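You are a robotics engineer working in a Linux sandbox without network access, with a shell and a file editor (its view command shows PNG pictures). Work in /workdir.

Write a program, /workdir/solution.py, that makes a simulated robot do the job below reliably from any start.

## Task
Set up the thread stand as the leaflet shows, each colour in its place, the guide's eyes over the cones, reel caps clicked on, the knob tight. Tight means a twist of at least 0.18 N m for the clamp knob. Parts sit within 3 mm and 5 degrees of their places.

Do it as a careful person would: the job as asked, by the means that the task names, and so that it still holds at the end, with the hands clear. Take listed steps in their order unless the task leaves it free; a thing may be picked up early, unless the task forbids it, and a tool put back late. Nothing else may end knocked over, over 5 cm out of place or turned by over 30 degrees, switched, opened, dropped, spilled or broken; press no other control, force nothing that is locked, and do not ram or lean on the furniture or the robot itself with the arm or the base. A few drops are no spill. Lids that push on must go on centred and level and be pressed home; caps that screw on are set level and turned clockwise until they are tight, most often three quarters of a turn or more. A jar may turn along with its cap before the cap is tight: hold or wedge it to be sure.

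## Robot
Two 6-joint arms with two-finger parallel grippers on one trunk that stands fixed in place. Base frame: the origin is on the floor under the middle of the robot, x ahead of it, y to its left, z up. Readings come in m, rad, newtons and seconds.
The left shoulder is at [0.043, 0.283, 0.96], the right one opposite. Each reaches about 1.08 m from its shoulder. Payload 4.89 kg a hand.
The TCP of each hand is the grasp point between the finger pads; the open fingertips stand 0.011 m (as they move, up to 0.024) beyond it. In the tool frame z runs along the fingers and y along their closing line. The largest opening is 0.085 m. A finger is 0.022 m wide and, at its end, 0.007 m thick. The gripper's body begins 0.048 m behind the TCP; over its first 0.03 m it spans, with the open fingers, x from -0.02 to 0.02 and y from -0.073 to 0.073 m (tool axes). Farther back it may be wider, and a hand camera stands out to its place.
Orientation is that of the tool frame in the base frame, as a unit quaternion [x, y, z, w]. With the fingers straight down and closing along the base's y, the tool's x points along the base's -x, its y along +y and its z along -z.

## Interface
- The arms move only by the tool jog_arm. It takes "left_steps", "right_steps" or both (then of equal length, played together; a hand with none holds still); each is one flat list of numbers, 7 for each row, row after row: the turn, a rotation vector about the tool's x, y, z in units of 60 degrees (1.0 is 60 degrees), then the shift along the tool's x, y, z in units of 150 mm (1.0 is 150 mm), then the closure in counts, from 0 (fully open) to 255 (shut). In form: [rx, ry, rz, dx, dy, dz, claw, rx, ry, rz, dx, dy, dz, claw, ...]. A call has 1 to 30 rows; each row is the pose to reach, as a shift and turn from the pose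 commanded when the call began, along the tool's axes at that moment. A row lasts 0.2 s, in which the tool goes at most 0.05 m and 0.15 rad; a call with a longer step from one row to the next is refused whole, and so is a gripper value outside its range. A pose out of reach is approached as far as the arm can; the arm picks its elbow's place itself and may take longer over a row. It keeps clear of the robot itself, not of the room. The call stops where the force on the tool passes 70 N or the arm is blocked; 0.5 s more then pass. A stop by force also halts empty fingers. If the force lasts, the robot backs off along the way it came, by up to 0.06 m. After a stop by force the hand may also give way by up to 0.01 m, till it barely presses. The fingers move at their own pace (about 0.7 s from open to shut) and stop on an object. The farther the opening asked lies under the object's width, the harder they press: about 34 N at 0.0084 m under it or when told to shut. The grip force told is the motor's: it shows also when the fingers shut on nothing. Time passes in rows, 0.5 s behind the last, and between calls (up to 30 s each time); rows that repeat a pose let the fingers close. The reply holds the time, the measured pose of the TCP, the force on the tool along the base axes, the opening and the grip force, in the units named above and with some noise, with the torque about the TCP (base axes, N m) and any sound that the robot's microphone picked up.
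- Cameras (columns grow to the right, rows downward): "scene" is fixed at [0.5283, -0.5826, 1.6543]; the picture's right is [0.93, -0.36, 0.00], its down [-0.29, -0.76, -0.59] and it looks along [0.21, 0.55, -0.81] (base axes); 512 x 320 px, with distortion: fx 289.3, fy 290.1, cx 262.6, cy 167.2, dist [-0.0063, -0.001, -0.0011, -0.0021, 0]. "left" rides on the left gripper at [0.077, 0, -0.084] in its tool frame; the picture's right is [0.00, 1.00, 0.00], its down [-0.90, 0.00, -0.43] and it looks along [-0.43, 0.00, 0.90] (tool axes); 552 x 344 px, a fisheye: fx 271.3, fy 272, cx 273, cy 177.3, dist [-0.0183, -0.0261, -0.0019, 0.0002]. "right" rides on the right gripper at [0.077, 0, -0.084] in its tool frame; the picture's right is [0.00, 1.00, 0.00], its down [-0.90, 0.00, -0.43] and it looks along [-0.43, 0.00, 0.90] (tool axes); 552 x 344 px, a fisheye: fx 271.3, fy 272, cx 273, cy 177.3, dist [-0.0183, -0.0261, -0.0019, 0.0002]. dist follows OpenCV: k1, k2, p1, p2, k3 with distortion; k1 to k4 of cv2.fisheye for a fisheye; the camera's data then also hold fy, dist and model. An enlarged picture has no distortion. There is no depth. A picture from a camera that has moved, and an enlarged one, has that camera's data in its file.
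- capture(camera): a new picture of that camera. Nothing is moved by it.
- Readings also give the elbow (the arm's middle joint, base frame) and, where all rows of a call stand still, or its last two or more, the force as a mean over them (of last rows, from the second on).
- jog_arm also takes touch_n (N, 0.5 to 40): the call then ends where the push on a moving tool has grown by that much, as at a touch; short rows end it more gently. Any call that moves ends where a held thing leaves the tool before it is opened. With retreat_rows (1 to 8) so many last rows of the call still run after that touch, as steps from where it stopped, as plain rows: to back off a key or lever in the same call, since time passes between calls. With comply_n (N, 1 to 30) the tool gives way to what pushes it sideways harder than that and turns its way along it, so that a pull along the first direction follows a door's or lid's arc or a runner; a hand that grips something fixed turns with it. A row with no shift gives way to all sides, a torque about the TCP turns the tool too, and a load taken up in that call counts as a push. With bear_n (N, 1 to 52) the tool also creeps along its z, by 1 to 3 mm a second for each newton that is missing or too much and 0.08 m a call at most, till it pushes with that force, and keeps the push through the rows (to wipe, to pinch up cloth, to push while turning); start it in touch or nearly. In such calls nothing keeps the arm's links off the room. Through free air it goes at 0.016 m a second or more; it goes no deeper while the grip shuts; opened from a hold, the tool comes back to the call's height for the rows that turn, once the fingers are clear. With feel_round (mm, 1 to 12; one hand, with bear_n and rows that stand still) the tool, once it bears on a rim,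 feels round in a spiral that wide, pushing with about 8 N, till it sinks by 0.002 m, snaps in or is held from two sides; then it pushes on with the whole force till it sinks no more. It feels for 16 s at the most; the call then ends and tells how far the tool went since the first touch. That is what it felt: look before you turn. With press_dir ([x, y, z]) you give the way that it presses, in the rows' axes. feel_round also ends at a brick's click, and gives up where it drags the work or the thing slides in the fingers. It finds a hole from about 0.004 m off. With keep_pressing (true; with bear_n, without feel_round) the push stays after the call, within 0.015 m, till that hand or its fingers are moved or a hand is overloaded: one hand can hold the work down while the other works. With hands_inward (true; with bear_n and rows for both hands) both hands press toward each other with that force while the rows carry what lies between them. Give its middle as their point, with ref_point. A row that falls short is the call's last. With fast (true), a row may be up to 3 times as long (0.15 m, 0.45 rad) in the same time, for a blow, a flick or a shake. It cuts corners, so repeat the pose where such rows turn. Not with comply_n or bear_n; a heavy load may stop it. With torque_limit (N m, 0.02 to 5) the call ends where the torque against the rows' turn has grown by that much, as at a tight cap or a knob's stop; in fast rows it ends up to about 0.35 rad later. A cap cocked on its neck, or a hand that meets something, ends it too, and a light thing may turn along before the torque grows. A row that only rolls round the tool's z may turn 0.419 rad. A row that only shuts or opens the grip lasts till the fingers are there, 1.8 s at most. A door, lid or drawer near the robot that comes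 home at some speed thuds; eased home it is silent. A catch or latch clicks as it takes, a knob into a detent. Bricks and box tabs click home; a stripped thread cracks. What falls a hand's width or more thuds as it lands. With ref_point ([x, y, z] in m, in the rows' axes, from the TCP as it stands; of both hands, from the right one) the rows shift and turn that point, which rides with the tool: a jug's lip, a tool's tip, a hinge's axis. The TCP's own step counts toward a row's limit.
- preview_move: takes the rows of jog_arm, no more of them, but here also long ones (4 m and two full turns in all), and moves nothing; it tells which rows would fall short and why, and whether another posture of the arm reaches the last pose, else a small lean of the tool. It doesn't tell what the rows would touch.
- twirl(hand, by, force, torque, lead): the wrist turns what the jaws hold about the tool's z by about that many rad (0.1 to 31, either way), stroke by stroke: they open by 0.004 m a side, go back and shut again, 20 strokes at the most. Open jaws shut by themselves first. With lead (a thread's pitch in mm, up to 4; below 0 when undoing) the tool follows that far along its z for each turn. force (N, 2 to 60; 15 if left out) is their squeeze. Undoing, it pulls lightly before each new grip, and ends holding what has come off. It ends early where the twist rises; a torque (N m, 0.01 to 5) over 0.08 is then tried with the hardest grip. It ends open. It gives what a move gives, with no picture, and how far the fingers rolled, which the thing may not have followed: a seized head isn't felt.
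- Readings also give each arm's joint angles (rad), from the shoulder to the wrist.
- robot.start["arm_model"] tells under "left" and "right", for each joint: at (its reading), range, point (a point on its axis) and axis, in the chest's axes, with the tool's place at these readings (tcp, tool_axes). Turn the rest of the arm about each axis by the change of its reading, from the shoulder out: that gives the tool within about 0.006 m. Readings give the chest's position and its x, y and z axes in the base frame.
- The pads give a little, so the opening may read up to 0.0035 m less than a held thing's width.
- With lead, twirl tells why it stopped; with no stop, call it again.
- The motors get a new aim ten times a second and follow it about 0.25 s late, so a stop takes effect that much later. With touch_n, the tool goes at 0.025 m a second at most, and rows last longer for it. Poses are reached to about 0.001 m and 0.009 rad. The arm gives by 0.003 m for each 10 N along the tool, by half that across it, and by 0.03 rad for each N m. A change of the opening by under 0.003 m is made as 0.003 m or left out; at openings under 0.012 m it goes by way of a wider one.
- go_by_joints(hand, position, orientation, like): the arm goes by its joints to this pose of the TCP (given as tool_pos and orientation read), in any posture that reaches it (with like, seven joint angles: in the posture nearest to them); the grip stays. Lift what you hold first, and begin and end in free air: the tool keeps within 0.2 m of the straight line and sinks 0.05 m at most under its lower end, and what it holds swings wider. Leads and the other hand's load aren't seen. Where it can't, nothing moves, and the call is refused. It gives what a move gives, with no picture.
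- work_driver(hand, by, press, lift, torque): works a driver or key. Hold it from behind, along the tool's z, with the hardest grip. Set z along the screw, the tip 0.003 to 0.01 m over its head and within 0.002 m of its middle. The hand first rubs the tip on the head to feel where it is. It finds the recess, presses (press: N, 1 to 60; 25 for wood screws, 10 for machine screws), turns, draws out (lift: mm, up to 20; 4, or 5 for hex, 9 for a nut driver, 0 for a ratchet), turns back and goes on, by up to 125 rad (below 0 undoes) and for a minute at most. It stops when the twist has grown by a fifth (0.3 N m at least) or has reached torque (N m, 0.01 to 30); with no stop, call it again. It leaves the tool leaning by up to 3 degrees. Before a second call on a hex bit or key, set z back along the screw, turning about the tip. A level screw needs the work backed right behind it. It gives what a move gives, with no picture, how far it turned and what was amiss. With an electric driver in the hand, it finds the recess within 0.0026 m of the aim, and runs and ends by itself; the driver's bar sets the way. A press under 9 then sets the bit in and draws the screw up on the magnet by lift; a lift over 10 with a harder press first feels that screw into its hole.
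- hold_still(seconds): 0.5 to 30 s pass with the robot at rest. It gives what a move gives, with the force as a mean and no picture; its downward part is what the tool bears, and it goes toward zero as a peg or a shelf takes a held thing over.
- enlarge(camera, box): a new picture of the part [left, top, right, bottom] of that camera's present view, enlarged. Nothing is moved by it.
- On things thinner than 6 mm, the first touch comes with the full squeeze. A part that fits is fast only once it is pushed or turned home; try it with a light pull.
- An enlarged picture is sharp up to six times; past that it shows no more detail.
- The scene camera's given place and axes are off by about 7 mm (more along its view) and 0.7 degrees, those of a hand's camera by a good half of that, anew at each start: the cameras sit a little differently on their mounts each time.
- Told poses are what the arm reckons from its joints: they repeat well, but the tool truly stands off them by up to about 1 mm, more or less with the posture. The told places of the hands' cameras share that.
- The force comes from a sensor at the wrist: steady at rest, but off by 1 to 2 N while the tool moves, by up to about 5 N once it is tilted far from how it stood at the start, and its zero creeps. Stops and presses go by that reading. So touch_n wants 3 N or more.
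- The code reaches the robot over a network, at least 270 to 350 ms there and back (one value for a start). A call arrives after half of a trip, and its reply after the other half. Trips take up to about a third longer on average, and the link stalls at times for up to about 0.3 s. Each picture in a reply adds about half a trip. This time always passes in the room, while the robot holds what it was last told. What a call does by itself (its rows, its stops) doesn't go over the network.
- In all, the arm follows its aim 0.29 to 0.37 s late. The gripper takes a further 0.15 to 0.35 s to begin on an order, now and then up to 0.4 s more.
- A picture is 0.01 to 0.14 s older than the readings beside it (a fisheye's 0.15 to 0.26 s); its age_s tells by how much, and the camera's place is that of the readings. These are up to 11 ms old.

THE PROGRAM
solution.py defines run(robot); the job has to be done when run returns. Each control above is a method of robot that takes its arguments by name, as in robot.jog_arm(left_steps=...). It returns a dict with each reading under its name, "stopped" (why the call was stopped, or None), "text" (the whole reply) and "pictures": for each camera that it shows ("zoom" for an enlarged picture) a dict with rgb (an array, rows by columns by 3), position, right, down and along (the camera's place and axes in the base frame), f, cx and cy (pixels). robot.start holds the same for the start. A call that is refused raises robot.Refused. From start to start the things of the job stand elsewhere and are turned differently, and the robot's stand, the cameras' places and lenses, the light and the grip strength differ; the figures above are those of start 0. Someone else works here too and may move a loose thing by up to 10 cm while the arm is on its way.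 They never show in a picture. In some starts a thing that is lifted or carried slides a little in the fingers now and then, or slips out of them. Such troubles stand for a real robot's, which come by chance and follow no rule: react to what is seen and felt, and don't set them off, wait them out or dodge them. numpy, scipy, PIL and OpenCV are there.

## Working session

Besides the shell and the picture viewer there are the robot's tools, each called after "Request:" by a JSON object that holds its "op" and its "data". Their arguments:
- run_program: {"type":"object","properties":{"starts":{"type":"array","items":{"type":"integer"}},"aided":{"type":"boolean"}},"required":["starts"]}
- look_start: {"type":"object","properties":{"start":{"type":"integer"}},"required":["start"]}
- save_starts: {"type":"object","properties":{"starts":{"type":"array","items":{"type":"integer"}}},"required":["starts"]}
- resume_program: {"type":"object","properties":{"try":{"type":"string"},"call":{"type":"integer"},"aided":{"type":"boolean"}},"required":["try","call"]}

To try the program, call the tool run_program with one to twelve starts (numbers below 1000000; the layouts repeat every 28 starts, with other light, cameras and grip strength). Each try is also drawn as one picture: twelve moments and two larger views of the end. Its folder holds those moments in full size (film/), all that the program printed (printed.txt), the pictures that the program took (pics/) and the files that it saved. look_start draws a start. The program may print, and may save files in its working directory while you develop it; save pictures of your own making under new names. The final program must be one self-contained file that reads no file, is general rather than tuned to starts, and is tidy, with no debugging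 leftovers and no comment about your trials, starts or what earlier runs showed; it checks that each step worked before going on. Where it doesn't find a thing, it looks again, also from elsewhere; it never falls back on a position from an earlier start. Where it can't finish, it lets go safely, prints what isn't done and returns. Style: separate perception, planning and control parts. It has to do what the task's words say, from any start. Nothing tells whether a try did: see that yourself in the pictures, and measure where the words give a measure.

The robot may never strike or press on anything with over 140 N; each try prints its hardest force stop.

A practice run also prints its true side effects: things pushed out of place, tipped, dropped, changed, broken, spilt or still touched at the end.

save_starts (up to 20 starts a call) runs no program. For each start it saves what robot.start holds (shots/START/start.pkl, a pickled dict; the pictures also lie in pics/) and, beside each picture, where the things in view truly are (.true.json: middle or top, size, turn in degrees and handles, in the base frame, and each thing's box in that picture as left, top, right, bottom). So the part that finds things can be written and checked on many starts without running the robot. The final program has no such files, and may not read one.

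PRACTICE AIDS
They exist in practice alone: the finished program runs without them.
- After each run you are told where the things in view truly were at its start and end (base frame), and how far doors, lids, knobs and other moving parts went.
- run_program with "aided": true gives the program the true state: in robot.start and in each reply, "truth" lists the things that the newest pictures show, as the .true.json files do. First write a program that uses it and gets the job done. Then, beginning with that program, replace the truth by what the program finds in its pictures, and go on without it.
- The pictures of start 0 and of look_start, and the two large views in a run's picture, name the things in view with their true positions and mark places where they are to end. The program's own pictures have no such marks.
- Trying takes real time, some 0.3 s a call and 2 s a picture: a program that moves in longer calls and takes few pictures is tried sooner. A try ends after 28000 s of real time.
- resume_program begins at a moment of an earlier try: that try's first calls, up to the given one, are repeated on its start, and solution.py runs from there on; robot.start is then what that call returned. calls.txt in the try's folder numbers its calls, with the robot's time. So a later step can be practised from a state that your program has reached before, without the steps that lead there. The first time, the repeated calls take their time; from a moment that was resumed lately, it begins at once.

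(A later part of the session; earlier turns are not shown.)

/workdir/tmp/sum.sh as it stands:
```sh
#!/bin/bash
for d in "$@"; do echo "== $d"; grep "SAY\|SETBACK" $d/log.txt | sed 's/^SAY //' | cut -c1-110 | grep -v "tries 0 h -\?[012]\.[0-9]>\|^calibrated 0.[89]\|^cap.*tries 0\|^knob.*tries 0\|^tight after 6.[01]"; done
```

Request:
{"op": "run_program", "data": {"starts": [103,120,125,127,130,132,133,135,138,139,143,147]}}

```text
start 103: the program ran to its end; ended at 981 s after 380 calls; force stops 0; side effects: none; picture: runs/021_start103/film.png
truly, at the start (base frame, m): thread stand base middle [0.878, 0.049, 0.782], turned 84.0 degrees; cone holder middle [0.716, 0.487, 0.765], turned 127.0 degrees; cone holder middle [0.977, 0.369, 0.765], turned 155.0 degrees; cone holder middle [0.909, 0.525, 0.765], turned 121.0 degrees; red overlock cone middle [0.883, 0.373, 0.796], turned -15.0 degrees; yellow overlock cone middle [1.066, 0.467, 0.796], turned 92.0 degrees; blue overlock cone middle [0.714, 0.34, 0.796], turned 135.0 degrees; green cotton reel middle [1.014, -0.151, 0.767], turned -24.0 degrees; purple cotton reel middle [0.896, -0.327, 0.767], turned -126.0 degrees; pin cushion middle [0.728, -0.285, 0.758], turned 32.0 degrees; guide mast middle [0.919, -0.216, 0.849], turned -98.0 degrees; thread guide middle [0.726, 0.128, 0.747], turned -90.0 degrees; reel cap middle [0.674, -0.108, 0.748], turned 143.0 degrees; reel cap middle [0.813, -0.214, 0.748], turned 144.0 degrees; clamp knob middle [0.751, -0.203, 0.752], turned -121.0 degrees; mast block middle [0.919, -0.216, 0.756], turned -98.0 degrees
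truly, at the end (base frame, m): thread stand base middle [0.877, 0.048, 0.782], turned 84.0 degrees; cone holder middle [0.87, 0.049, 0.779], turned 176.0 degrees; cone holder middle [0.879, 0.139, 0.779], turned 119.0 degrees; cone holder middle [0.86, -0.04, 0.779], turned 76.0 degrees; red overlock cone middle [0.86, -0.04, 0.814], turned -51.0 degrees; yellow overlock cone middle [0.87, 0.049, 0.814], turned -24.0 degrees; blue overlock cone middle [0.879, 0.139, 0.814], turned 129.0 degrees; green cotton reel middle [0.919, -0.057, 0.781], turned -50.0 degrees; purple cotton reel middle [0.925, -0.002, 0.781], turned -137.0 degrees; pin cushion middle [0.936, 0.128, 0.772], turned 44.0 degrees; guide mast middle [0.82, 0.054, 0.857], turned -94.0 degrees; thread guide middle [0.843, 0.052, 0.941], turned 84.0 degrees; reel cap middle [0.919, -0.057, 0.817], turned 121.0 degrees; reel cap middle [0.924, -0.002, 0.817], turned -172.0 degrees; clamp knob middle [0.82, 0.054, 0.96], turned -69.0 degrees
holder: the holder is not where it was
The thread stand is set up.

start 120: the program ran to its end; ended at 1008 s after 441 calls; force stops 0; side effects: none; picture: runs/021_start120/film.png
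truly, at the start (base frame, m): thread stand base middle [0.85, 0.023, 0.782], turned -176.0 degrees; cone holder middle [0.638, 0.186, 0.765], turned 148.0 degrees; cone holder middle [0.746, 0.2, 0.765], turned -158.0 degrees; cone holder middle [0.955, 0.288, 0.765], turned 106.0 degrees; red overlock cone middle [0.721, 0.314, 0.796], turned 68.0 degrees; yellow overlock cone middle [0.987, 0.411, 0.796], turned -113.0 degrees; blue overlock cone middle [0.845, 0.176, 0.796], turned -53.0 degrees; green cotton reel middle [0.782, -0.419, 0.767], turned 170.0 degrees; purple cotton reel middle [0.742, -0.272, 0.767], turned 169.0 degrees; pin cushion middle [0.706, -0.135, 0.758], turned -101.0 degrees; guide mast middle [0.965, -0.233, 0.849], turned -123.0 degrees; thread guide middle [0.627, 0.025, 0.747], turned -92.0 degrees; reel cap middle [0.676, -0.29, 0.748], turned 172.0 degrees; reel cap middle [0.636, -0.158, 0.748], turned -92.0 degrees; clamp knob middle [0.626, -0.275, 0.752], turned -101.0 degrees
truly, at the end (base frame, m): thread stand base middle [0.85, 0.023, 0.782], turned -176.0 degrees; cone holder middle [0.851, 0.016, 0.779], turned -75.0 degrees; cone holder middle [0.76, 0.009, 0.779], turned 176.0 degrees; cone holder middle [0.94, 0.021, 0.779], turned 80.0 degrees; red overlock cone middle [0.94, 0.022, 0.814], turned 32.0 degrees; yellow overlock cone middle [0.851, 0.015, 0.814], turned -168.0 degrees; blue overlock cone middle [0.761, 0.009, 0.814], turned -60.0 degrees; green cotton reel middle [0.947, 0.082, 0.781], turned 154.0 degrees; purple cotton reel middle [0.891, 0.079, 0.781], turned 162.0 degrees; pin cushion middle [0.762, 0.067, 0.772], turned -157.0 degrees; guide mast middle [0.854, -0.035, 0.857], turned -177.0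 degrees; thread guide middle [0.852, -0.011, 0.941], turned -177.0 degrees; reel cap middle [0.891, 0.078, 0.817], turned -131.0 degrees; reel cap middle [0.946, 0.082, 0.817], turned -88.0 degrees; clamp knob middle [0.854, -0.035, 0.96], turned -98.0 degrees
holder: the holder is not where it was
The thread stand is set up.

start 125: the program ran to its end; ended at 974 s after 408 calls; force stops 0; side effects: none; picture: runs/021_start125/film.png
truly, at the start (base frame, m): thread stand base middle [0.789, 0.029, 0.782], turned -86.0 degrees; cone holder middle [0.661, 0.295, 0.765], turned 53.0 degrees; cone holder middle [1.071, 0.363, 0.765], turned 150.0 degrees; cone holder middle [0.839, 0.298, 0.765], turned -70.0 degrees; red overlock cone middle [0.922, 0.192, 0.796], turned 90.0 degrees; yellow overlock cone middle [0.744, 0.461, 0.796], turned 163.0 degrees; blue overlock cone middle [0.944, 0.289, 0.796], turned -49.0 degrees; green cotton reel middle [0.749, -0.404, 0.767], turned -104.0 degrees; purple cotton reel middle [0.849, -0.284, 0.767], turned -5.0 degrees; pin cushion middle [0.633, -0.247, 0.758], turned -75.0 degrees; guide mast middle [0.87, -0.185, 0.849], turned -75.0 degrees; thread guide middle [0.643, 0.073, 0.747], turned -90.0 degrees; reel cap middle [1.014, -0.278, 0.748], turned -76.0 degrees; reel cap middle [0.776, -0.206, 0.748], turned -79.0 degrees; clamp knob middle [0.599, -0.095, 0.752], turned 85.0 degrees; mast block middle [0.87, -0.185, 0.756], turned -75.0 degrees
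truly, at the end (base frame, m): thread stand base middle [0.789, 0.029, 0.782], turned -86.0 degrees; cone holder middle [0.79, 0.119, 0.779], turned 37.0 degrees; cone holder middle [0.804, -0.06, 0.779], turned 134.0 degrees; cone holder middle [0.797, 0.029, 0.779], turned 143.0 degrees; red overlock cone middle [0.791, 0.12, 0.814], turned 84.0 degrees; yellow overlock cone middle [0.796, 0.03, 0.814], turned 118.0 degrees; blue overlock cone middle [0.804, -0.06, 0.814], turned -75.0 degrees; green cotton reel middle [0.73, 0.125, 0.781], turned -127.0 degrees; purple cotton reel middle [0.734, 0.07, 0.781], turned -1.0 degrees; pin cushion middle [0.745, -0.06, 0.772], turned -71.0 degrees; guide mast middle [0.847, 0.033, 0.857], turned -86.0 degrees; thread guide middle [0.823, 0.031, 0.941], turned -86.0 degrees; reel cap middle [0.734, 0.07, 0.817], turned -31.0 degrees; reel cap middle [0.729, 0.124, 0.817], turned -94.0 degrees; clamp knob middle [0.846, 0.033, 0.96], turned 91.0 degrees
holder: the left arm was stopped: stopped in row 4 (left hand): the held thing left the tool; the commanded pose is now the measured one
holder: the left arm was stopped: stopped in row 5 (left hand): the held thing left the tool; the commanded pose is now the measured one
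The thread stand is set up.

start 127: the program ran to its end; ended at 516 s after 203 calls; force stops 0; side effects: none; picture: runs/021_start127/film.png
truly, at the start (base frame, m): thread stand base middle [0.872, -0.032, 0.782], turned 113.0 degrees; cone holder middle [0.665, 0.092, 0.765], turned -10.0 degrees; cone holder middle [0.949, 0.182, 0.765], turned 76.0 degrees; cone holder middle [0.724, 0.332, 0.765], turned 55.0 degrees; red overlock cone middle [0.62, 0.233, 0.796], turned 6.0 degrees; yellow overlock cone middle [0.762, 0.2, 0.796], turned 8.0 degrees; blue overlock cone middle [0.897, 0.387, 0.796], turned 170.0 degrees; green cotton reel middle [0.708, -0.518, 0.767], turned 89.0 degrees; purple cotton reel middle [0.93, -0.475, 0.767], turned 62.0 degrees; pin cushion middle [0.794, -0.387, 0.758], turned -61.0 degrees; guide mast middle [0.885, -0.356, 0.849], turned -94.0 degrees; thread guide middle [0.672, -0.116, 0.747], turned 77.0 degrees; reel cap middle [0.978, -0.245, 0.748], turned 93.0 degrees; reel cap middle [0.853, -0.499, 0.748], turned 116.0 degrees; clamp knob middle [0.724, -0.261, 0.752], turned -5.0 degrees; mast block middle [0.885, -0.356, 0.756], turned -94.0 degrees
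truly, at the end (base frame, m): thread stand base middle [0.872, -0.032, 0.782], turned 113.0 degrees; cone holder middle [0.9, -0.117, 0.779], turned -31.0 degrees; cone holder middle [0.864, -0.035, 0.779], turned -11.0 degrees; cone holder middle [0.829, 0.047, 0.779], turned 57.0 degrees; red overlock cone middle [0.9, -0.117, 0.814], turned -21.0 degrees; yellow overlock cone middle [0.863, -0.036, 0.814], turned -68.0 degrees; blue overlock cone middle [0.829, 0.048, 0.814], turned 143.0 degrees; green cotton reel middle [0.959, -0.104, 0.781], turned 119.0 degrees; purple cotton reel middle [0.93, -0.475, 0.767], turned 62.0 degrees; pin cushion middle [0.794, -0.387, 0.758], turned -61.0 degrees; guide mast middle [0.818, -0.054, 0.857], turned -67.0 degrees; thread guide middle [0.672, -0.116, 0.747], turned 77.0 degrees; reel cap middle [0.978, -0.245, 0.748], turned 93.0 degrees; reel cap middle [0.853, -0.499, 0.748], turned 116.0 degrees; clamp knob middle [0.724, -0.261, 0.752], turned -5.0 degrees
green reel: the green reel does not sit in its place
green reel: the green reel is not where it was
Stopped: the green reel is not to be found. Not done: fit the green reel, fit the purple reel, fit the cap, fit the cap, fit the cushion, fit the guide, fit the knob, tighten the knob, straighten the guide.

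start 130: the program ran to its end; ended at 1095 s after 443 calls; force stops 0; side effects: none; picture: runs/021_start130/film.png
truly, at the start (base frame, m): thread stand base middle [0.816, -0.074, 0.782], turned -90.0 degrees; cone holder middle [0.645, 0.308, 0.765], turned -27.0 degrees; cone holder middle [0.863, 0.245, 0.765], turned 45.0 degrees; cone holder middle [0.91, 0.141, 0.765], turned 72.0 degrees; red overlock cone middle [0.658, 0.092, 0.796], turned 88.0 degrees; yellow overlock cone middle [0.958, 0.339, 0.796], turned -156.0 degrees; blue overlock cone middle [0.984, 0.043, 0.796], turned 71.0 degrees; green cotton reel middle [0.694, -0.581, 0.767], turned 68.0 degrees; purple cotton reel middle [0.849, -0.397, 0.767], turned -18.0 degrees; pin cushion middle [0.953, -0.264, 0.758], turned -88.0 degrees; guide mast middle [0.84, -0.278, 0.849], turned -101.0 degrees; thread guide middle [0.621, -0.095, 0.747], turned -76.0 degrees; reel cap middle [0.74, -0.316, 0.748], turned 62.0 degrees; reel cap middle [0.756, -0.385, 0.748], turned 9.0 degrees; clamp knob middle [0.763, -0.508, 0.752], turned -7.0 degrees; mast block middle [0.84, -0.278, 0.756], turned -101.0 degrees
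truly, at the end (base frame, m): thread stand base middle [0.815, -0.074, 0.782], turned -90.0 degrees; cone holder middle [0.823, 0.016, 0.779], turned -29.0 degrees; cone holder middle [0.824, -0.074, 0.779], turned 121.0 degrees; cone holder middle [0.824, -0.164, 0.779], turned 49.0 degrees; red overlock cone middle [0.823, 0.016, 0.814], turned 88.0 degrees; yellow overlock cone middle [0.824, -0.073, 0.814], turned -171.0 degrees; blue overlock cone middle [0.825, -0.164, 0.814], turned 80.0 degrees; green cotton reel middle [0.763, 0.026, 0.781], turned 68.0 degrees; purple cotton reel middle [0.764, -0.029, 0.781], turned -9.0 degrees; pin cushion middle [0.765, -0.159, 0.772], turned -88.0 degrees; guide mast middle [0.874, -0.074, 0.857], turned -89.0 degrees; thread guide middle [0.85, -0.073, 0.941], turned -90.0 degrees; reel cap middle [0.763, -0.029, 0.817], turned 52.0 degrees; reel cap middle [0.763, 0.026, 0.817], turned 8.0 degrees; clamp knob middle [0.874, -0.074, 0.96], turned 33.0 degrees
holder: the left arm was stopped: stopped in row 7 (left hand): the held thing left the tool; the commanded pose is now the measured one
holder: the holder is not where it was
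blue cone: the left arm was stopped: stopped in row 4 (left hand): the held thing left the tool; the commanded pose is now the measured one
blue cone: the left arm was stopped: stopped in row 9 (left hand): the held thing left the tool; the commanded pose is now the measured one
The thread stand is set up.

start 132: the program ran to its end; ended at 972 s after 391 calls; force stops 0; side effects: none; picture: runs/021_start132/film.png
truly, at the start (base frame, m): thread stand base middle [0.804, -0.026, 0.782], turned -86.0 degrees; cone holder middle [0.625, 0.109, 0.765], turned -171.0 degrees; cone holder middle [1.032, 0.293, 0.765], turned -147.0 degrees; cone holder middle [0.816, 0.428, 0.765], turned 95.0 degrees; red overlock cone middle [0.72, 0.499, 0.796], turned -8.0 degrees; yellow overlock cone middle [0.912, 0.525, 0.796], turned -121.0 degrees; blue overlock cone middle [0.891, 0.209, 0.796], turned 114.0 degrees; green cotton reel middle [0.955, -0.388, 0.767], turned 153.0 degrees; purple cotton reel middle [0.958, 0.042, 0.767], turned 93.0 degrees; pin cushion middle [0.848, -0.316, 0.758], turned 92.0 degrees; guide mast middle [0.901, -0.235, 0.849], turned -82.0 degrees; thread guide middle [0.709, 0.314, 0.747], turned 0.0 degrees; reel cap middle [0.685, -0.35, 0.748], turned 136.0 degrees; reel cap middle [0.798, -0.393, 0.748], turned -101.0 degrees; clamp knob middle [0.663, -0.217, 0.752], turned 130.0 degrees; mast block middle [0.901, -0.235, 0.756], turned -82.0 degrees
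truly, at the end (base frame, m): thread stand base middle [0.803, -0.026, 0.782], turned -86.0 degrees; cone holder middle [0.812, -0.025, 0.779], turned 68.0 degrees; cone holder middle [0.818, -0.115, 0.779], turned -162.0 degrees; cone holder middle [0.805, 0.064, 0.779], turned 69.0 degrees; red overlock cone middle [0.805, 0.065, 0.814], turned -47.0 degrees; yellow overlock cone middle [0.811, -0.025, 0.814], turned -177.0 degrees; blue overlock cone middle [0.818, -0.115, 0.814], turned 88.0 degrees; green cotton reel middle [0.744, 0.07, 0.781], turned 139.0 degrees; purple cotton reel middle [0.748, 0.015, 0.781], turned -180.0 degrees; pin cushion middle [0.759, -0.114, 0.772], turned 76.0 degrees; guide mast middle [0.861, -0.022, 0.857], turned -85.0 degrees; thread guide middle [0.838, -0.023, 0.941], turned -86.0 degrees; reel cap middle [0.748, 0.015, 0.817], turned 140.0 degrees; reel cap middle [0.744, 0.07, 0.817], turned -97.0 degrees; clamp knob middle [0.861, -0.022, 0.96], turned 96.0 degrees
red cone: the red cone is not where it was
The thread stand is set up.

start 133: the program ran to its end; ended at 932 s after 381 calls; force stops 0; side effects: none; picture: runs/021_start133/film.png
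truly, at the start (base frame, m): thread stand base middle [0.795, 0.059, 0.782], turned -90.0 degrees; cone holder middle [0.965, 0.137, 0.765], turned 67.0 degrees; cone holder middle [0.689, 0.403, 0.765], turned -171.0 degrees; cone holder middle [0.686, 0.274, 0.765], turned -34.0 degrees; red overlock cone middle [1.057, 0.305, 0.796], turned 70.0 degrees; yellow overlock cone middle [0.959, 0.405, 0.796], turned 90.0 degrees; blue overlock cone middle [0.894, 0.264, 0.796], turned -113.0 degrees; green cotton reel middle [0.973, -0.277, 0.767], turned -176.0 degrees; purple cotton reel middle [0.726, -0.138, 0.767], turned 15.0 degrees; pin cushion middle [0.717, -0.262, 0.758], turned -118.0 degrees; guide mast middle [0.812, -0.181, 0.849], turned -97.0 degrees; thread guide middle [0.641, 0.042, 0.747], turned -84.0 degrees; reel cap middle [0.82, -0.287, 0.748], turned 116.0 degrees; reel cap middle [0.716, -0.357, 0.748], turned 91.0 degrees; clamp knob middle [0.763, -0.496, 0.752], turned 87.0 degrees
truly, at the end (base frame, m): thread stand base middle [0.795, 0.059, 0.782], turned -89.0 degrees; cone holder middle [0.804, -0.031, 0.779], turned 67.0 degrees; cone holder middle [0.802, 0.149, 0.779], turned 169.0 degrees; cone holder middle [0.803, 0.059, 0.779], turned -174.0 degrees; red overlock cone middle [0.803, 0.149, 0.814], turned 70.0 degrees; yellow overlock cone middle [0.803, 0.059, 0.814], turned 80.0 degrees; blue overlock cone middle [0.803, -0.031, 0.814], turned -133.0 degrees; green cotton reel middle [0.742, 0.158, 0.781], turned 154.0 degrees; purple cotton reel middle [0.743, 0.103, 0.781], turned 45.0 degrees; pin cushion middle [0.746, -0.027, 0.772], turned -118.0 degrees; guide mast middle [0.853, 0.06, 0.857], turned -88.0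 degrees; thread guide middle [0.829, 0.06, 0.941], turned -90.0 degrees; reel cap middle [0.742, 0.158, 0.817], turned 146.0 degrees; reel cap middle [0.742, 0.103, 0.817], turned 92.0 degrees; clamp knob middle [0.853, 0.06, 0.96], turned 133.0 degrees
The thread stand is set up.

start 135: the program ran to its end; ended at 885 s after 381 calls; force stops 0; side effects: none; picture: runs/021_start135/film.png
truly, at the start (base frame, m): thread stand base middle [0.815, -0.08, 0.782], turned -90.0 degrees; cone holder middle [1.018, 0.103, 0.765], turned -86.0 degrees; cone holder middle [0.726, 0.442, 0.765], turned 10.0 degrees; cone holder middle [0.661, 0.133, 0.765], turned -131.0 degrees; red overlock cone middle [0.76, 0.214, 0.796], turned 127.0 degrees; yellow overlock cone middle [0.867, 0.287, 0.796], turned -157.0 degrees; blue overlock cone middle [0.863, 0.138, 0.796], turned -9.0 degrees; green cotton reel middle [0.732, -0.286, 0.767], turned 74.0 degrees; purple cotton reel middle [0.906, -0.262, 0.767], turned -152.0 degrees; pin cushion middle [0.633, -0.455, 0.758], turned -45.0 degrees; guide mast middle [0.887, -0.372, 0.849], turned -97.0 degrees; thread guide middle [0.657, -0.05, 0.747], turned -107.0 degrees; reel cap middle [0.656, -0.232, 0.748], turned 94.0 degrees; reel cap middle [0.658, -0.353, 0.748], turned 162.0 degrees; clamp knob middle [0.851, -0.262, 0.752], turned -164.0 degrees
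truly, at the end (base frame, m): thread stand base middle [0.815, -0.08, 0.782], turned -90.0 degrees; cone holder middle [0.823, -0.17, 0.779], turned -65.0 degrees; cone holder middle [0.823, 0.01, 0.779], turned -20.0 degrees; cone holder middle [0.823, -0.08, 0.779], turned 58.0 degrees; red overlock cone middle [0.823, 0.011, 0.814], turned 117.0 degrees; yellow overlock cone middle [0.822, -0.08, 0.814], turned -178.0 degrees; blue overlock cone middle [0.823, -0.17, 0.814], turned -28.0 degrees; green cotton reel middle [0.763, 0.02, 0.781], turned 44.0 degrees; purple cotton reel middle [0.763, -0.034, 0.781], turned -152.0 degrees; pin cushion middle [0.765, -0.165, 0.772], turned -25.0 degrees; guide mast middle [0.873, -0.08, 0.857], turned -88.0 degrees; thread guide middle [0.85, -0.08, 0.941], turned -90.0 degrees; reel cap middle [0.763, 0.02, 0.817], turned 114.0 degrees; reel cap middle [0.763, -0.035, 0.817], turned 161.0 degrees; clamp knob middle [0.873, -0.08, 0.96], turned 147.0 degrees
holder: something has been moved
The thread stand is set up.

start 138: the program ran to its end; ended at 877 s after 373 calls; force stops 0; side effects: none; picture: runs/021_start138/film.png
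truly, at the start (base frame, m): thread stand base middle [0.819, -0.086, 0.782], turned -86.0 degrees; cone holder middle [0.755, 0.337, 0.765], turned -91.0 degrees; cone holder middle [0.665, 0.254, 0.765], turned 72.0 degrees; cone holder middle [0.743, 0.442, 0.765], turned 103.0 degrees; red overlock cone middle [0.796, 0.219, 0.796], turned -149.0 degrees; yellow overlock cone middle [1.011, 0.172, 0.796], turned 33.0 degrees; blue overlock cone middle [0.993, 0.338, 0.796], turned 64.0 degrees; green cotton reel middle [0.673, -0.538, 0.767], turned -43.0 degrees; purple cotton reel middle [0.688, -0.448, 0.767], turned 140.0 degrees; pin cushion middle [0.674, -0.221, 0.758], turned 77.0 degrees; guide mast middle [0.898, -0.296, 0.849], turned -99.0 degrees; thread guide middle [0.654, -0.051, 0.747], turned 104.0 degrees; reel cap middle [0.813, -0.509, 0.748], turned 44.0 degrees; reel cap middle [0.714, -0.303, 0.748], turned -150.0 degrees; clamp knob middle [0.871, -0.396, 0.752], turned -160.0 degrees; mast block middle [0.898, -0.296, 0.756], turned -99.0 degrees
truly, at the end (base frame, m): thread stand base middle [0.818, -0.086, 0.782], turned -86.0 degrees; cone holder middle [0.834, -0.176, 0.779], turned -117.0 degrees; cone holder middle [0.82, 0.004, 0.779], turned 56.0 degrees; cone holder middle [0.827, -0.086, 0.779], turned 77.0 degrees; red overlock cone middle [0.82, 0.004, 0.814], turned -154.0 degrees; yellow overlock cone middle [0.828, -0.085, 0.814], turned 27.0 degrees; blue overlock cone middle [0.833, -0.176, 0.814], turned 28.0 degrees; green cotton reel middle [0.76, 0.009, 0.781], turned -49.0 degrees; purple cotton reel middle [0.763, -0.045, 0.781], turned 155.0 degrees; pin cushion middle [0.774, -0.175, 0.772], turned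 71.0 degrees; guide mast middle [0.876, -0.082, 0.857], turned -85.0 degrees; thread guide middle [0.852, -0.083, 0.941], turned -86.0 degrees; reel cap middle [0.763, -0.046, 0.817], turned 58.0 degrees; reel cap middle [0.759, 0.009, 0.817], turned -157.0 degrees; clamp knob middle [0.876, -0.082, 0.96], turned -137.0 degrees
yellow cone: something has been moved
The thread stand is set up.

start 139: the program ran to its end; ended at 1535 s after 617 calls; force stops 0; side effects: none; picture: runs/021_start139/film.png
truly, at the start (base frame, m): thread stand base middle [0.888, -0.041, 0.782], turned -9.0 degrees; cone holder middle [0.772, 0.121, 0.765], turned 138.0 degrees; cone holder middle [1.071, 0.378, 0.765], turned 5.0 degrees; cone holder middle [0.869, 0.283, 0.765], turned 67.0 degrees; red overlock cone middle [0.726, 0.335, 0.796], turned -15.0 degrees; yellow overlock cone middle [0.812, 0.485, 0.796], turned 173.0 degrees; blue overlock cone middle [0.891, 0.161, 0.796], turned -121.0 degrees; green cotton reel middle [0.695, -0.443, 0.767], turned -14.0 degrees; purple cotton reel middle [0.699, -0.182, 0.767], turned 89.0 degrees; pin cushion middle [0.788, -0.431, 0.758], turned 109.0 degrees; guide mast middle [0.8, -0.257, 0.849], turned -121.0 degrees; thread guide middle [0.668, -0.019, 0.747], turned 80.0 degrees; reel cap middle [0.92, -0.353, 0.748], turned -138.0 degrees; reel cap middle [0.99, -0.378, 0.748], turned -137.0 degrees; clamp knob middle [0.707, -0.342, 0.752], turned -80.0 degrees; mast block middle [0.8, -0.257, 0.756], turned -121.0 degrees
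truly, at the end (base frame, m): thread stand base middle [0.888, -0.041, 0.782], turned -9.0 degrees; cone holder middle [0.8, -0.02, 0.779], turned 148.0 degrees; cone holder middle [0.978, -0.047, 0.779], turned 116.0 degrees; cone holder middle [0.889, -0.033, 0.779], turned 126.0 degrees; red overlock cone middle [0.8, -0.02, 0.814], turned -34.0 degrees; yellow overlock cone middle [0.89, -0.033, 0.814], turned 174.0 degrees; blue overlock cone middle [0.978, -0.047, 0.814], turned -130.0 degrees; green cotton reel middle [0.781, -0.077, 0.781], turned 47.0 degrees; purple cotton reel middle [0.836, -0.085, 0.781], turned 159.0 degrees; pin cushion middle [0.964, -0.104, 0.772], turned 179.0 degrees; guide mast middle [0.896, 0.016, 0.857], turned 171.0 degrees; thread guide middle [0.893, -0.007, 0.941], turned -9.0 degrees; reel cap middle [0.781, -0.077, 0.817], turned -74.0 degrees; reel cap middle [0.835, -0.086, 0.817], turned 174.0 degrees; clamp knob middle [0.896, 0.016, 0.96], turned -90.0 degrees
holder: the holder is not where it was
holder: the right arm was stopped: stopped in row 7 (right hand): the held thing left the tool; the commanded pose is now the measured one
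holder: the holder has not stayed where it was set down
cap: the right arm was stopped: stopped in row 14 (right hand): the held thing left the tool; the commanded pose is now the measured one
cap: there is no way to bring the cap to its place
cap: there is no way to bring the cap to its place
The thread stand is set up.

start 143: the program ran to its end; ended at 2132 s after 1153 calls; force stops 0; side effects: none; picture: runs/021_start143/film.png
truly, at the start (base frame, m): thread stand base middle [0.86, -0.023, 0.782], turned -97.0 degrees; cone holder middle [0.894, 0.191, 0.765], turned 116.0 degrees; cone holder middle [0.822, 0.517, 0.765], turned 62.0 degrees; cone holder middle [0.967, 0.333, 0.765], turned 78.0 degrees; red overlock cone middle [0.685, 0.311, 0.796], turned 118.0 degrees; yellow overlock cone middle [0.941, 0.47, 0.796], turned 138.0 degrees; blue overlock cone middle [0.712, 0.438, 0.796], turned 13.0 degrees; green cotton reel middle [0.646, -0.077, 0.767], turned -131.0 degrees; purple cotton reel middle [0.609, -0.321, 0.767], turned -154.0 degrees; pin cushion middle [0.824, -0.463, 0.758], turned 91.0 degrees; guide mast middle [0.834, -0.267, 0.849], turned -116.0 degrees; thread guide middle [0.663, 0.068, 0.747], turned -55.0 degrees; reel cap middle [0.736, -0.29, 0.748], turned -50.0 degrees; reel cap middle [0.728, -0.21, 0.748], turned -100.0 degrees; clamp knob middle [0.639, -0.232, 0.752], turned -105.0 degrees; mast block middle [0.834, -0.267, 0.756], turned -116.0 degrees
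truly, at the end (base frame, m): thread stand base middle [0.859, -0.023, 0.782], turned -97.0 degrees; cone holder middle [0.857, -0.113, 0.779], turned 106.0 degrees; cone holder middle [0.878, 0.065, 0.779], turned 16.0 degrees; cone holder middle [0.867, -0.024, 0.779], turned 61.0 degrees; red overlock cone middle [0.878, 0.065, 0.814], turned 100.0 degrees; yellow overlock cone middle [0.868, -0.024, 0.814], turned 102.0 degrees; blue overlock cone middle [0.856, -0.113, 0.814], turned -23.0 degrees; green cotton reel middle [0.819, 0.082, 0.781], turned -137.0 degrees; purple cotton reel middle [0.813, 0.028, 0.781], turned -161.0 degrees; pin cushion middle [0.799, -0.102, 0.772], turned 94.0 degrees; guide mast middle [0.917, -0.029, 0.857], turned -94.0 degrees; thread guide middle [0.893, -0.026, 0.941], turned -98.0 degrees; reel cap middle [0.813, 0.028, 0.817], turned -67.0 degrees; reel cap middle [0.819, 0.082, 0.817], turned -89.0 degrees; clamp knob middle [0.917, -0.029, 0.96], turned -109.0 degrees
holder: the left arm was stopped: stopped in row 8 (left hand): the held thing left the tool; the commanded pose is now the measured one
The thread stand is set up.

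start 147: the program ran to its end; ended at 928 s after 376 calls; force stops 0; side effects: none; picture: runs/021_start147/film.png
truly, at the start (base frame, m): thread stand base middle [0.798, 0.05, 0.782], turned -87.0 degrees; cone holder middle [0.697, 0.295, 0.765], turned 79.0 degrees; cone holder middle [0.866, 0.457, 0.765], turned 133.0 degrees; cone holder middle [0.674, 0.401, 0.765], turned -107.0 degrees; red overlock cone middle [1.031, 0.382, 0.796], turned -123.0 degrees; yellow overlock cone middle [0.784, 0.333, 0.796], turned -157.0 degrees; blue overlock cone middle [0.957, -0.004, 0.796], turned -13.0 degrees; green cotton reel middle [0.824, -0.346, 0.767], turned 122.0 degrees; purple cotton reel middle [0.604, -0.226, 0.767], turned 41.0 degrees; pin cushion middle [0.955, -0.284, 0.758], turned 137.0 degrees; guide mast middle [0.787, -0.154, 0.849], turned -96.0 degrees; thread guide middle [0.652, -0.076, 0.747], turned 87.0 degrees; reel cap middle [0.767, -0.326, 0.748], turned -178.0 degrees; reel cap middle [0.668, -0.336, 0.748], turned 8.0 degrees; clamp knob middle [0.866, -0.219, 0.752], turned -109.0 degrees; mast block middle [0.787, -0.154, 0.756], turned -96.0 degrees
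truly, at the end (base frame, m): thread stand base middle [0.797, 0.05, 0.782], turned -86.0 degrees; cone holder middle [0.805, 0.05, 0.779], turned -58.0 degrees; cone holder middle [0.812, -0.04, 0.779], turned 107.0 degrees; cone holder middle [0.8, 0.14, 0.779], turned -124.0 degrees; red overlock cone middle [0.8, 0.14, 0.814], turned -139.0 degrees; yellow overlock cone middle [0.805, 0.05, 0.814], turned 166.0 degrees; blue overlock cone middle [0.812, -0.04, 0.814], turned -30.0 degrees; green cotton reel middle [0.74, 0.146, 0.781], turned 95.0 degrees; purple cotton reel middle [0.743, 0.091, 0.781], turned 84.0 degrees; pin cushion middle [0.753, -0.039, 0.772], turned 140.0 degrees; guide mast middle [0.855, 0.053, 0.857], turned -86.0 degrees; thread guide middle [0.832, 0.052, 0.941], turned -86.0 degrees; reel cap middle [0.739, 0.146, 0.817], turned 176.0 degrees; reel cap middle [0.743, 0.091, 0.817], turned 2.0 degrees; clamp knob middle [0.855, 0.053, 0.96], turned -132.0 degrees
The thread stand is set up.
```

```bash
cd /workdir; tmp/sum.sh runs/021_start127 runs/021_start143 runs/021_start139; grep -n "green reel" runs/021_start127/log.txt | head; tail -60 runs/021_start127/log.txt | cut -c1-200
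```

```text
== runs/021_start127
holder r5 tries 0 h 13.0>13.1 | sup 0.87 [ 0.3  0.6 -0.4] tilt 0.2 yaw 0.0
green reel r15 tries 2 h 0.4>0.4 | sup 0.64 [1.1 1.9 5.5] tilt 0.7 yaw -0.0
SETBACK the green reel does not sit in its place
   looked round: base 0.89 missing []
SETBACK the green reel is not where it was
   examined green reel sup 0.93 [ 0.9587 -0.1044  0.7534] tilt 0
   looked round: base 0.89 missing ['green reel']
   examined green reel sup 0.95 [ 0.9588 -0.1044  0.7537] tilt 0
   looked round: base 0.88 missing ['green reel']
   examined green reel sup 0.90 [ 0.9588 -0.1047  0.754 ] tilt 0
   looked round: base 0.89 missing ['green reel']
== runs/021_start143
SETBACK the left arm was stopped: stopped in row 8 (left hand): the held thing left the tool; the commanded po
   examined holder sup 0.92 [0.8919 0.1738 0.7401] tilt 0
   looked round: base 0.89 missing []
knob r25 tries 2 h 6.0>6.0 | sup 0.84 [ 0.6 -0.5  4.5] tilt 0.7 yaw -0.0
knob height 5.9, guide askew -0.3
knob height 0.0, guide askew -6.5
knob height 0.1, guide askew -6.3
knob height 0.0, guide askew -1.9
knob height 0.3, guide askew -2.0
knob height 0.3, guide askew -1.9
knob height 0.5, guide askew -2.2
== runs/021_start139
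SETBACK the holder is not where it was
   examined holder sup 0.90 [0.8924 0.2354 0.7411] tilt 0
   looked round: base 0.95 missing []
SETBACK the right arm was stopped: stopped in row 7 (right hand): the held thing left the tool; the commanded 
   examined holder sup 0.85 [0.9171 0.1129 0.7676] tilt 111
   looked round: base 0.93 missing []
   examined holder sup 0.30 [0.7817 0.226  0.7676] tilt 111
SETBACK the holder has not stayed where it was set down
   examined holder sup 0.86 [0.7896 0.2387 0.7685] tilt 111
   looked round: base 0.93 missing []
   examined holder sup 0.92 [0.7138 0.1529 0.7676] tilt 111
   examined holder sup 0.91 [0.8097 0.1123 0.741 ] tilt 0
holder r30 tries 1 h -1.1>-1.1 | sup 0.90 [ 0.4 -0.1  0. ] tilt 0.2 yaw -0.0
purple reel r0 tries 0 h 4.8>0.1 | sup 0.97 [ 0.7 -0.4 -0.1] tilt 0.5 yaw 0.0
SETBACK the right arm was stopped: stopped in row 14 (right hand): the held thing left the tool; the commanded
   examined cap sup 0.00 [ 1.328  -0.58    0.7398] tilt 0
   examined cap sup 0.70 [ 1.0884 -0.0821  0.7535] tilt 117
   looked round: base 0.91 missing []
SETBACK there is no way to bring the cap to its place
   examined cap sup 0.00 [ 1.3272 -0.5851  0.7398] tilt 0
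   examined cap sup 0.34 [ 0.8718 -0.626   0.7534] tilt 117
   examined cap sup 0.86 [ 1.0207 -0.0102  0.7536] tilt 117
   looked round: base 0.92 missing ['cap']
   examined cap sup 0.00 [ 1.3308 -0.5432  0.7398] tilt 0
   examined cap sup 0.64 [1.1532 0.3233 0.7535] tilt 117
   looked round: base 0.94 missing []
SETBACK there is no way to bring the cap to its place
   examined cap sup 0.56 [ 1.0972 -0.0805  0.7535] tilt 117
   examined cap sup 0.94 [ 0.8547 -0.1624  0.7532] tilt 117
   looked round: base 0.90 missing []
   examined cap sup 0.96 [0.7151 0.1405 0.7545] tilt 117
   examined cap sup 0.94 [0.7198 0.142  0.7406] tilt 0
knob height 6.0, guide askew 0.1
knob height 0.5, guide askew -2.3
knob height 0.3, guide askew -2.5
knob height 0.4, guide askew -0.3
18:    green reel [ 0.7087 -0.5194  0.7393] 0
41:    green reel [ 0.7079 -0.5204  0.7397] 0
213:== green reel right cost 3.1 Grip(width=0.03, floor=0.035, crossing=0.048, azimuths=None, offset=0.0, cost=0.0, spare=0.016) 0 base
217:refit green reel sup 0.99 n 115 shift [ 0.5  1.3 -0.4] turn [0. 0. 0.]
220:refit green reel sup 0.98 n 117 shift [-0.2  0.3  0.5] turn [0. 0. 0.]
227:held green reel sup 0.96 n 89 shift [-1.1 -0.4  0.1] turn [-0.1  0.1 -0. ] in tool [ 1.1 -0.1 -0.4]
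235:held green reel sup 0.92 n 88 shift [-0.   0.5  0.1] turn [ 0.  -0.1 -0. ] in tool [-0.1  0.5 -0.1]
248:SAY green reel r15 tries 2 h 0.4>0.4 | sup 0.64 [1.1 1.9 5.5] tilt 0.7 yaw -0.0
249:SETBACK the green reel does not sit in its place
276:    green reel [ 0.9577 -0.1054  0.7573] 33
  jog left 18 {}  t 452.2 p [0.7228 0.1253 1.1357] off [-0.2747  1.1346 -0.3   ] F [0.2 0.1 0.1] M [-0.02  0.01 -0.01] open 0.0851 []
  view 50 t 452.2
  jog left 17 {}  t 458.0 p [0.4199 0.4997 1.1196] off [-0.1 -0.3 -0.4] F [ 0.9 -0.6 -0.2] M [ 0.1   0.12 -0.01] open 0.0851 []
  jog right 21 {}  t 463.2 p [ 0.9499 -0.2021  0.9459] off [-0.4177  0.4484 -0.4717] F [ 0.  -0.8  0.4] M [0.1  0.03 0.02] open 0.0851 []
  view 51 t 463.2
  jog right 13 {}  t 467.2 p [ 0.9235 -0.1214  0.9649] off [-1.1156  0.1005 -0.3732] F [ 0.3 -0.5 -0.5] M [0.11 0.04 0.03] open 0.0851 []
  view 52 t 467.2
   ways [(np.float32(0.95), 195, 0), (np.float32(0.42), 170, 90), (np.float32(0.42), 155, 90), (np.float32(0.41), 169, 90), (np.float32(0.41), 166, 90), (np.float32(0.39), 203, 90)]
SAY    examined green reel sup 0.95 [ 0.9588 -0.1044  0.7537] tilt 0
    base [ 0.8716 -0.033   0.7393] 113
    leaflet [ 1.0355 -0.0493  0.7431] -95
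    block [ 0.8846 -0.3581  0.7396] -94
    guide [ 0.6482 -0.1123  0.7399] 77
    purple reel [ 0.9293 -0.4765  0.7407] 0
    cushion [ 0.7936 -0.3881  0.7411] 0
    knob [ 0.7232 -0.2626  0.7393] 0
    cap [ 0.8524 -0.5004  0.7393] 0
    cap [ 0.9783 -0.247   0.739 ] 0
    mast [ 0.8183 -0.0558  0.7533] 113
    holder [ 0.8997 -0.1189  0.7533] 113
    holder [ 0.8643 -0.0362  0.7533] 113
    holder [0.8289 0.0466 0.7533] 113
    red cone [ 0.8997 -0.1189  0.7573] 113
    yellow cone [ 0.8643 -0.0362  0.7573] 113
    blue cone [0.8289 0.0466 0.7573] 113
SAY    looked round: base 0.88 missing ['green reel']
  jog right 13 {}  t 475.3 p [ 0.7749 -0.2853  1.1476] off [-0.0898  0.1265  0.1986] F [ 0.3 -0.4  0.1] M [0.1  0.07 0.05] open 0.0851 []
  view 53 t 475.3
  jog right 11 {}  t 478.9 p [ 0.5683 -0.2625  1.1095] off [-0.0318 -0.4513 -0.1087] F [ 0.   0.4 -0.5] M [0.   0.04 0.05] open 0.0851 []
  view 54 t 478.9
  jog right 12 {}  t 482.8 p [ 0.4201 -0.4998  1.1208] off [0.1 0.2 0.8] F [-0.4  0.4 -0.8] M [-0.04 -0.02  0.06] open 0.0851 []
  jog left 15 {}  t 486.7 p [0.7747 0.2859 1.1476] off [-0.2898  0.4735  0.1986] F [-0.6 -0.2  0.1] M [ 0.   -0.07  0.05] open 0.0851 []
  view 55 t 486.7
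  jog left 11 {}  t 490.4 p [0.5681 0.2626 1.1094] off [-0.2318  0.5513 -0.2087] F [ 0.9 -0.4  0.2] M [0.06 0.1  0.  ] open 0.0851 []
  view 56 t 490.4
  jog left 12 {}  t 494.9 p [0.4196 0.4999 1.1203] off [-0.4 -0.1  0.3] F [ 0.5 -1.   0.1] M [0.13 0.05 0.01] open 0.0851 []
  jog right 20 {}  t 500.0 p [ 0.9445 -0.2026  0.9458] off [ 0.2922  0.2093 -0.5717] F [-0.1 -0.9  0.4] M [0.14 0.03 0.02] open 0.0851 []
  view 57 t 500.0
  jog right 21 {}  t 505.6 p [ 0.8451 -0.0095  1.0064] off [-0.7924 -0.0824 -0.3485] F [ 0.3  0.5 -1.1] M [-0.07  0.01 -0.02] open 0.0851 []
  view 58 t 505.6
   ways [(np.float32(0.9), 234, 0), (np.float32(0.5), 186, 90), (np.float32(0.5), 186, 90), (np.float32(0.49), 190, 90), (np.float32(0.49), 170, 90), (np.float32(0.48), 188, 90)]
SAY    examined green reel sup 0.90 [ 0.9588 -0.1047  0.754 ] tilt 0
    base [ 0.871  -0.0333  0.7398] 113
    leaflet [ 1.0348 -0.0495  0.7441] -95
    block [ 0.884  -0.3575  0.7396] -94
    guide [ 0.6484 -0.1122  0.7401] 77
    purple reel [ 0.9287 -0.4758  0.7408] 0
    cushion [ 0.7936 -0.3883  0.7406] 0
    knob [ 0.7229 -0.2619  0.7392] 0
    cap [ 0.8519 -0.5     0.7396] 0
    cap [ 0.9781 -0.2465  0.7389] 0
    mast [ 0.8177 -0.0561  0.7538] 113
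    holder [ 0.8991 -0.1192  0.7538] 113
    holder [ 0.8637 -0.0365  0.7538] 113
    holder [0.8283 0.0463 0.7538] 113
    red cone [ 0.8991 -0.1192  0.7578] 113
    yellow cone [ 0.8637 -0.0365  0.7578] 113
    blue cone [0.8283 0.0463 0.7578] 113
SAY    looked round: base 0.89 missing ['green reel']
  jog right 21 {}  t 516.1 p [ 0.4206 -0.4999  1.1198] off [ 0.6  0.1 -0.2] F [ 0.2  0.9 -1.2] M [-0.09  0.08  0.03] open 0.0851 []
```

```bash
cd /workdir; cat tmp/crop.py; tmp/sum.sh runs/021_start{103,120,125,130,132,133,135,138,147}
```

```text
# usage: crop.py rundir:idx[:kind] ...   crops round the held thing (or kind), with the prior (blue) and the fit (green/red)
import sys,os
exec(open('/workdir/dev/off.py').read())
C={}; ims=[]
for a in sys.argv[1:]:
    d,i,*k=a.split(':'); d=glob.glob('/workdir/runs/'+d.replace('_','_start'))[0]
    if d not in C: C[d]=runviews(d)
    v=C[d][int(i)]
    if k:
        prior=min((t for t in v.things if t.kind.endswith(k[0])),key=lambda t:np.linalg.norm(t.pose.p-v.tool.p)); fit=locate_loose(prior,[v],v.things)
    else:
        prior=Thing(v.held.kind,v.tool*v.held.pose); fit=locate_held(v.held,v,v.things)
    print(a,prior.kind,'%.2f'%fit.support,(1000*(v.tool.local(fit.pose.p)-v.tool.local(prior.pose.p))).round(1))
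    c=v.project(prior.middle); h=int(np.linalg.norm(BOUNDS[prior.kind].half)/v.pixel_size(prior.middle)*1.15); S=600/(2*h)
    M=np.array([[S,0,-S*(c[0]-h)],[0,S,-S*(c[1]-h)]])
    im=cv2.warpAffine((v.rgb[:,:,::-1]**0.8*255).astype(np.uint8),M,(600,600),flags=cv2.INTER_CUBIC)
    for t,col in ((prior,(255,200,0)),(Thing(prior.kind,fit.pose),(0,255,0))):
        e=EdgeSet.of_thing(v,t,[o for o in v.things if o is not prior])
        for u in e.projected(t.pose)[0]:
            cv2.circle(im,tuple(np.round((M@np.r_[u,1])*8).astype(int)),12,col,-1,cv2.LINE_AA,3)
    cv2.putText(im,a,(5,20),0,0.6,(255,255,0),2); ims.append(im)
sheet(ims,min(3,len(ims)))
== runs/021_start103
SETBACK the holder is not where it was
   examined holder sup 0.87 [0.6808 0.5565 0.7401] tilt 0
   looked round: base 0.87 missing []
purple reel r20 tries 0 h 20.2>20.2 | sup 0.95 [0.4 0.3 0.2] tilt 0.1 yaw -0.0
knob height 5.9, guide askew -0.1
knob height 0.2, guide askew -4.2
knob height 0.2, guide askew -4.2
knob height 2.8, guide askew -0.1
== runs/021_start120
SETBACK the holder is not where it was
   examined holder sup 0.86 [0.6318 0.277  0.7406] tilt 0
   looked round: base 0.94 missing []
purple reel l40 tries 2 h 0.1>0.1 | sup 1.00 [-0.6  1.1  0.7] tilt 0.5 yaw 0.0
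knob height 5.2, guide askew 0.1
knob height -0.0, guide askew -1.8
knob height 0.2, guide askew -2.0
knob height 0.1, guide askew -0.4
== runs/021_start125
mast r15 tries 1 h -0.2>-0.2 | sup 0.90 [-0.3  0.1 -0.3] tilt 0.1 yaw 0.1
SETBACK the left arm was stopped: stopped in row 4 (left hand): the held thing left the tool; the commanded po
   examined holder sup 0.00 [ 1.1809 -0.5712  0.74  ] tilt 0
   examined holder sup 0.90 [0.8455 0.2993 0.7393] tilt 0
   looked round: base 0.94 missing []
SETBACK the left arm was stopped: stopped in row 5 (left hand): the held thing left the tool; the commanded po
   examined holder sup 0.91 [0.8409 0.3079 0.7392] tilt 0
   looked round: base 0.93 missing []
guide r25 tries 0 h 13.8>12.7 | sup 0.94 [ 0.7 -1.5 -0.5] tilt 0.5 yaw 0.1
knob height 4.9, guide askew 0.0
knob height 0.1, guide askew -1.9
knob height 0.2, guide askew -2.0
knob height 0.2, guide askew -0.1
== runs/021_start130
SETBACK the left arm was stopped: stopped in row 7 (left hand): the held thing left the tool; the commanded po
   examined holder sup 0.87 [0.6053 0.2963 0.7399] tilt 0
   looked round: base 0.91 missing []
SETBACK the holder is not where it was
   examined holder sup 0.90 [0.8923 0.2044 0.7392] tilt 0
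   looked round: base 0.93 missing []
holder l0 tries 0 h 13.5>0.4 | sup 0.91 [ 0.  -0.2 -0.2] tilt 0.5 yaw 0.0
SETBACK the left arm was stopped: stopped in row 4 (left hand): the held thing left the tool; the commanded po
   examined blue cone sup 0.95 [0.9819 0.0424 0.7403] tilt 0
   looked round: base 0.89 missing []
SETBACK the left arm was stopped: stopped in row 9 (left hand): the held thing left the tool; the commanded po
   examined blue cone sup 0.93 [0.9766 0.0232 0.7403] tilt 0
   looked round: base 0.91 missing []
knob height 5.1, guide askew 0.1
knob height 0.1, guide askew -2.9
knob height 0.6, guide askew -2.8
knob height 0.1, guide askew -0.4
== runs/021_start132
mast r10 tries 1 h 0.0>0.0 | sup 0.86 [0.7 0.1 0.3] tilt 0.2 yaw -0.1
SETBACK the red cone is not where it was
   examined red cone sup 0.98 [0.7542 0.548  0.7394] tilt 0
   looked round: base 0.89 missing []
purple reel l40 tries 2 h 0.6>0.6 | sup 0.98 [-1.3  0.7  0.3] tilt 0.5 yaw 0.0
guide l20 tries 0 h 13.3>12.3 | sup 0.98 [-0.4 -0.4 -0.4] tilt 0.0 yaw -0.6
knob height 6.8, guide askew -0.5
knob height 0.9, guide askew -2.7
knob height 1.1, guide askew -2.7
knob height 1.2, guide askew -0.1
== runs/021_start133
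guide l20 tries 0 h 13.5>0.2 | sup 0.95 [-0.4 -0.2  0.2] tilt 0.3 yaw -0.3
knob height 5.1, guide askew -0.4
knob height 0.4, guide askew -4.0
knob height 0.4, guide askew -4.0
knob height 0.5, guide askew -0.3
== runs/021_start135
mast r10 tries 1 h -0.5>-0.5 | sup 0.88 [-0.1  0.1 -1.1] tilt 0.2 yaw -0.0
SETBACK something has been moved
   looked round: base 0.91 missing []
holder l35 tries 2 h 0.8>0.8 | sup 0.83 [ 0.7 -0.2 -0.7] tilt 0.2 yaw 0.0
knob height 5.4, guide askew -0.4
knob height 0.6, guide askew -4.8
knob height 0.5, guide askew -4.9
knob height 0.5, guide askew -0.1
== runs/021_start138
mast r10 tries 1 h -0.1>-0.1 | sup 0.87 [-0.4 -0.2  0. ] tilt 0.2 yaw -0.3
holder l25 tries 0 h 15.0>0.4 | sup 0.77 [ 0.7 -0.1  0.2] tilt 0.2 yaw -0.0
SETBACK something has been moved
   looked round: base 0.91 missing []
knob height 5.5, guide askew -0.1
knob height 0.4, guide askew -2.6
knob height 0.4, guide askew -2.6
knob height 0.5, guide askew -0.0
== runs/021_start147
holder l0 tries 0 h 12.0>-0.3 | sup 0.79 [ 0.1 -0.1  0. ] tilt 0.3 yaw -0.0
guide l-10 tries 0 h 14.4>0.8 | sup 0.96 [0.5 1.2 0.5] tilt 0.7 yaw 0.1
knob height 4.7, guide askew -0.0
knob height -0.1, guide askew -2.3
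knob height -0.4, guide askew -2.3
knob height -0.5, guide askew 0.2
```

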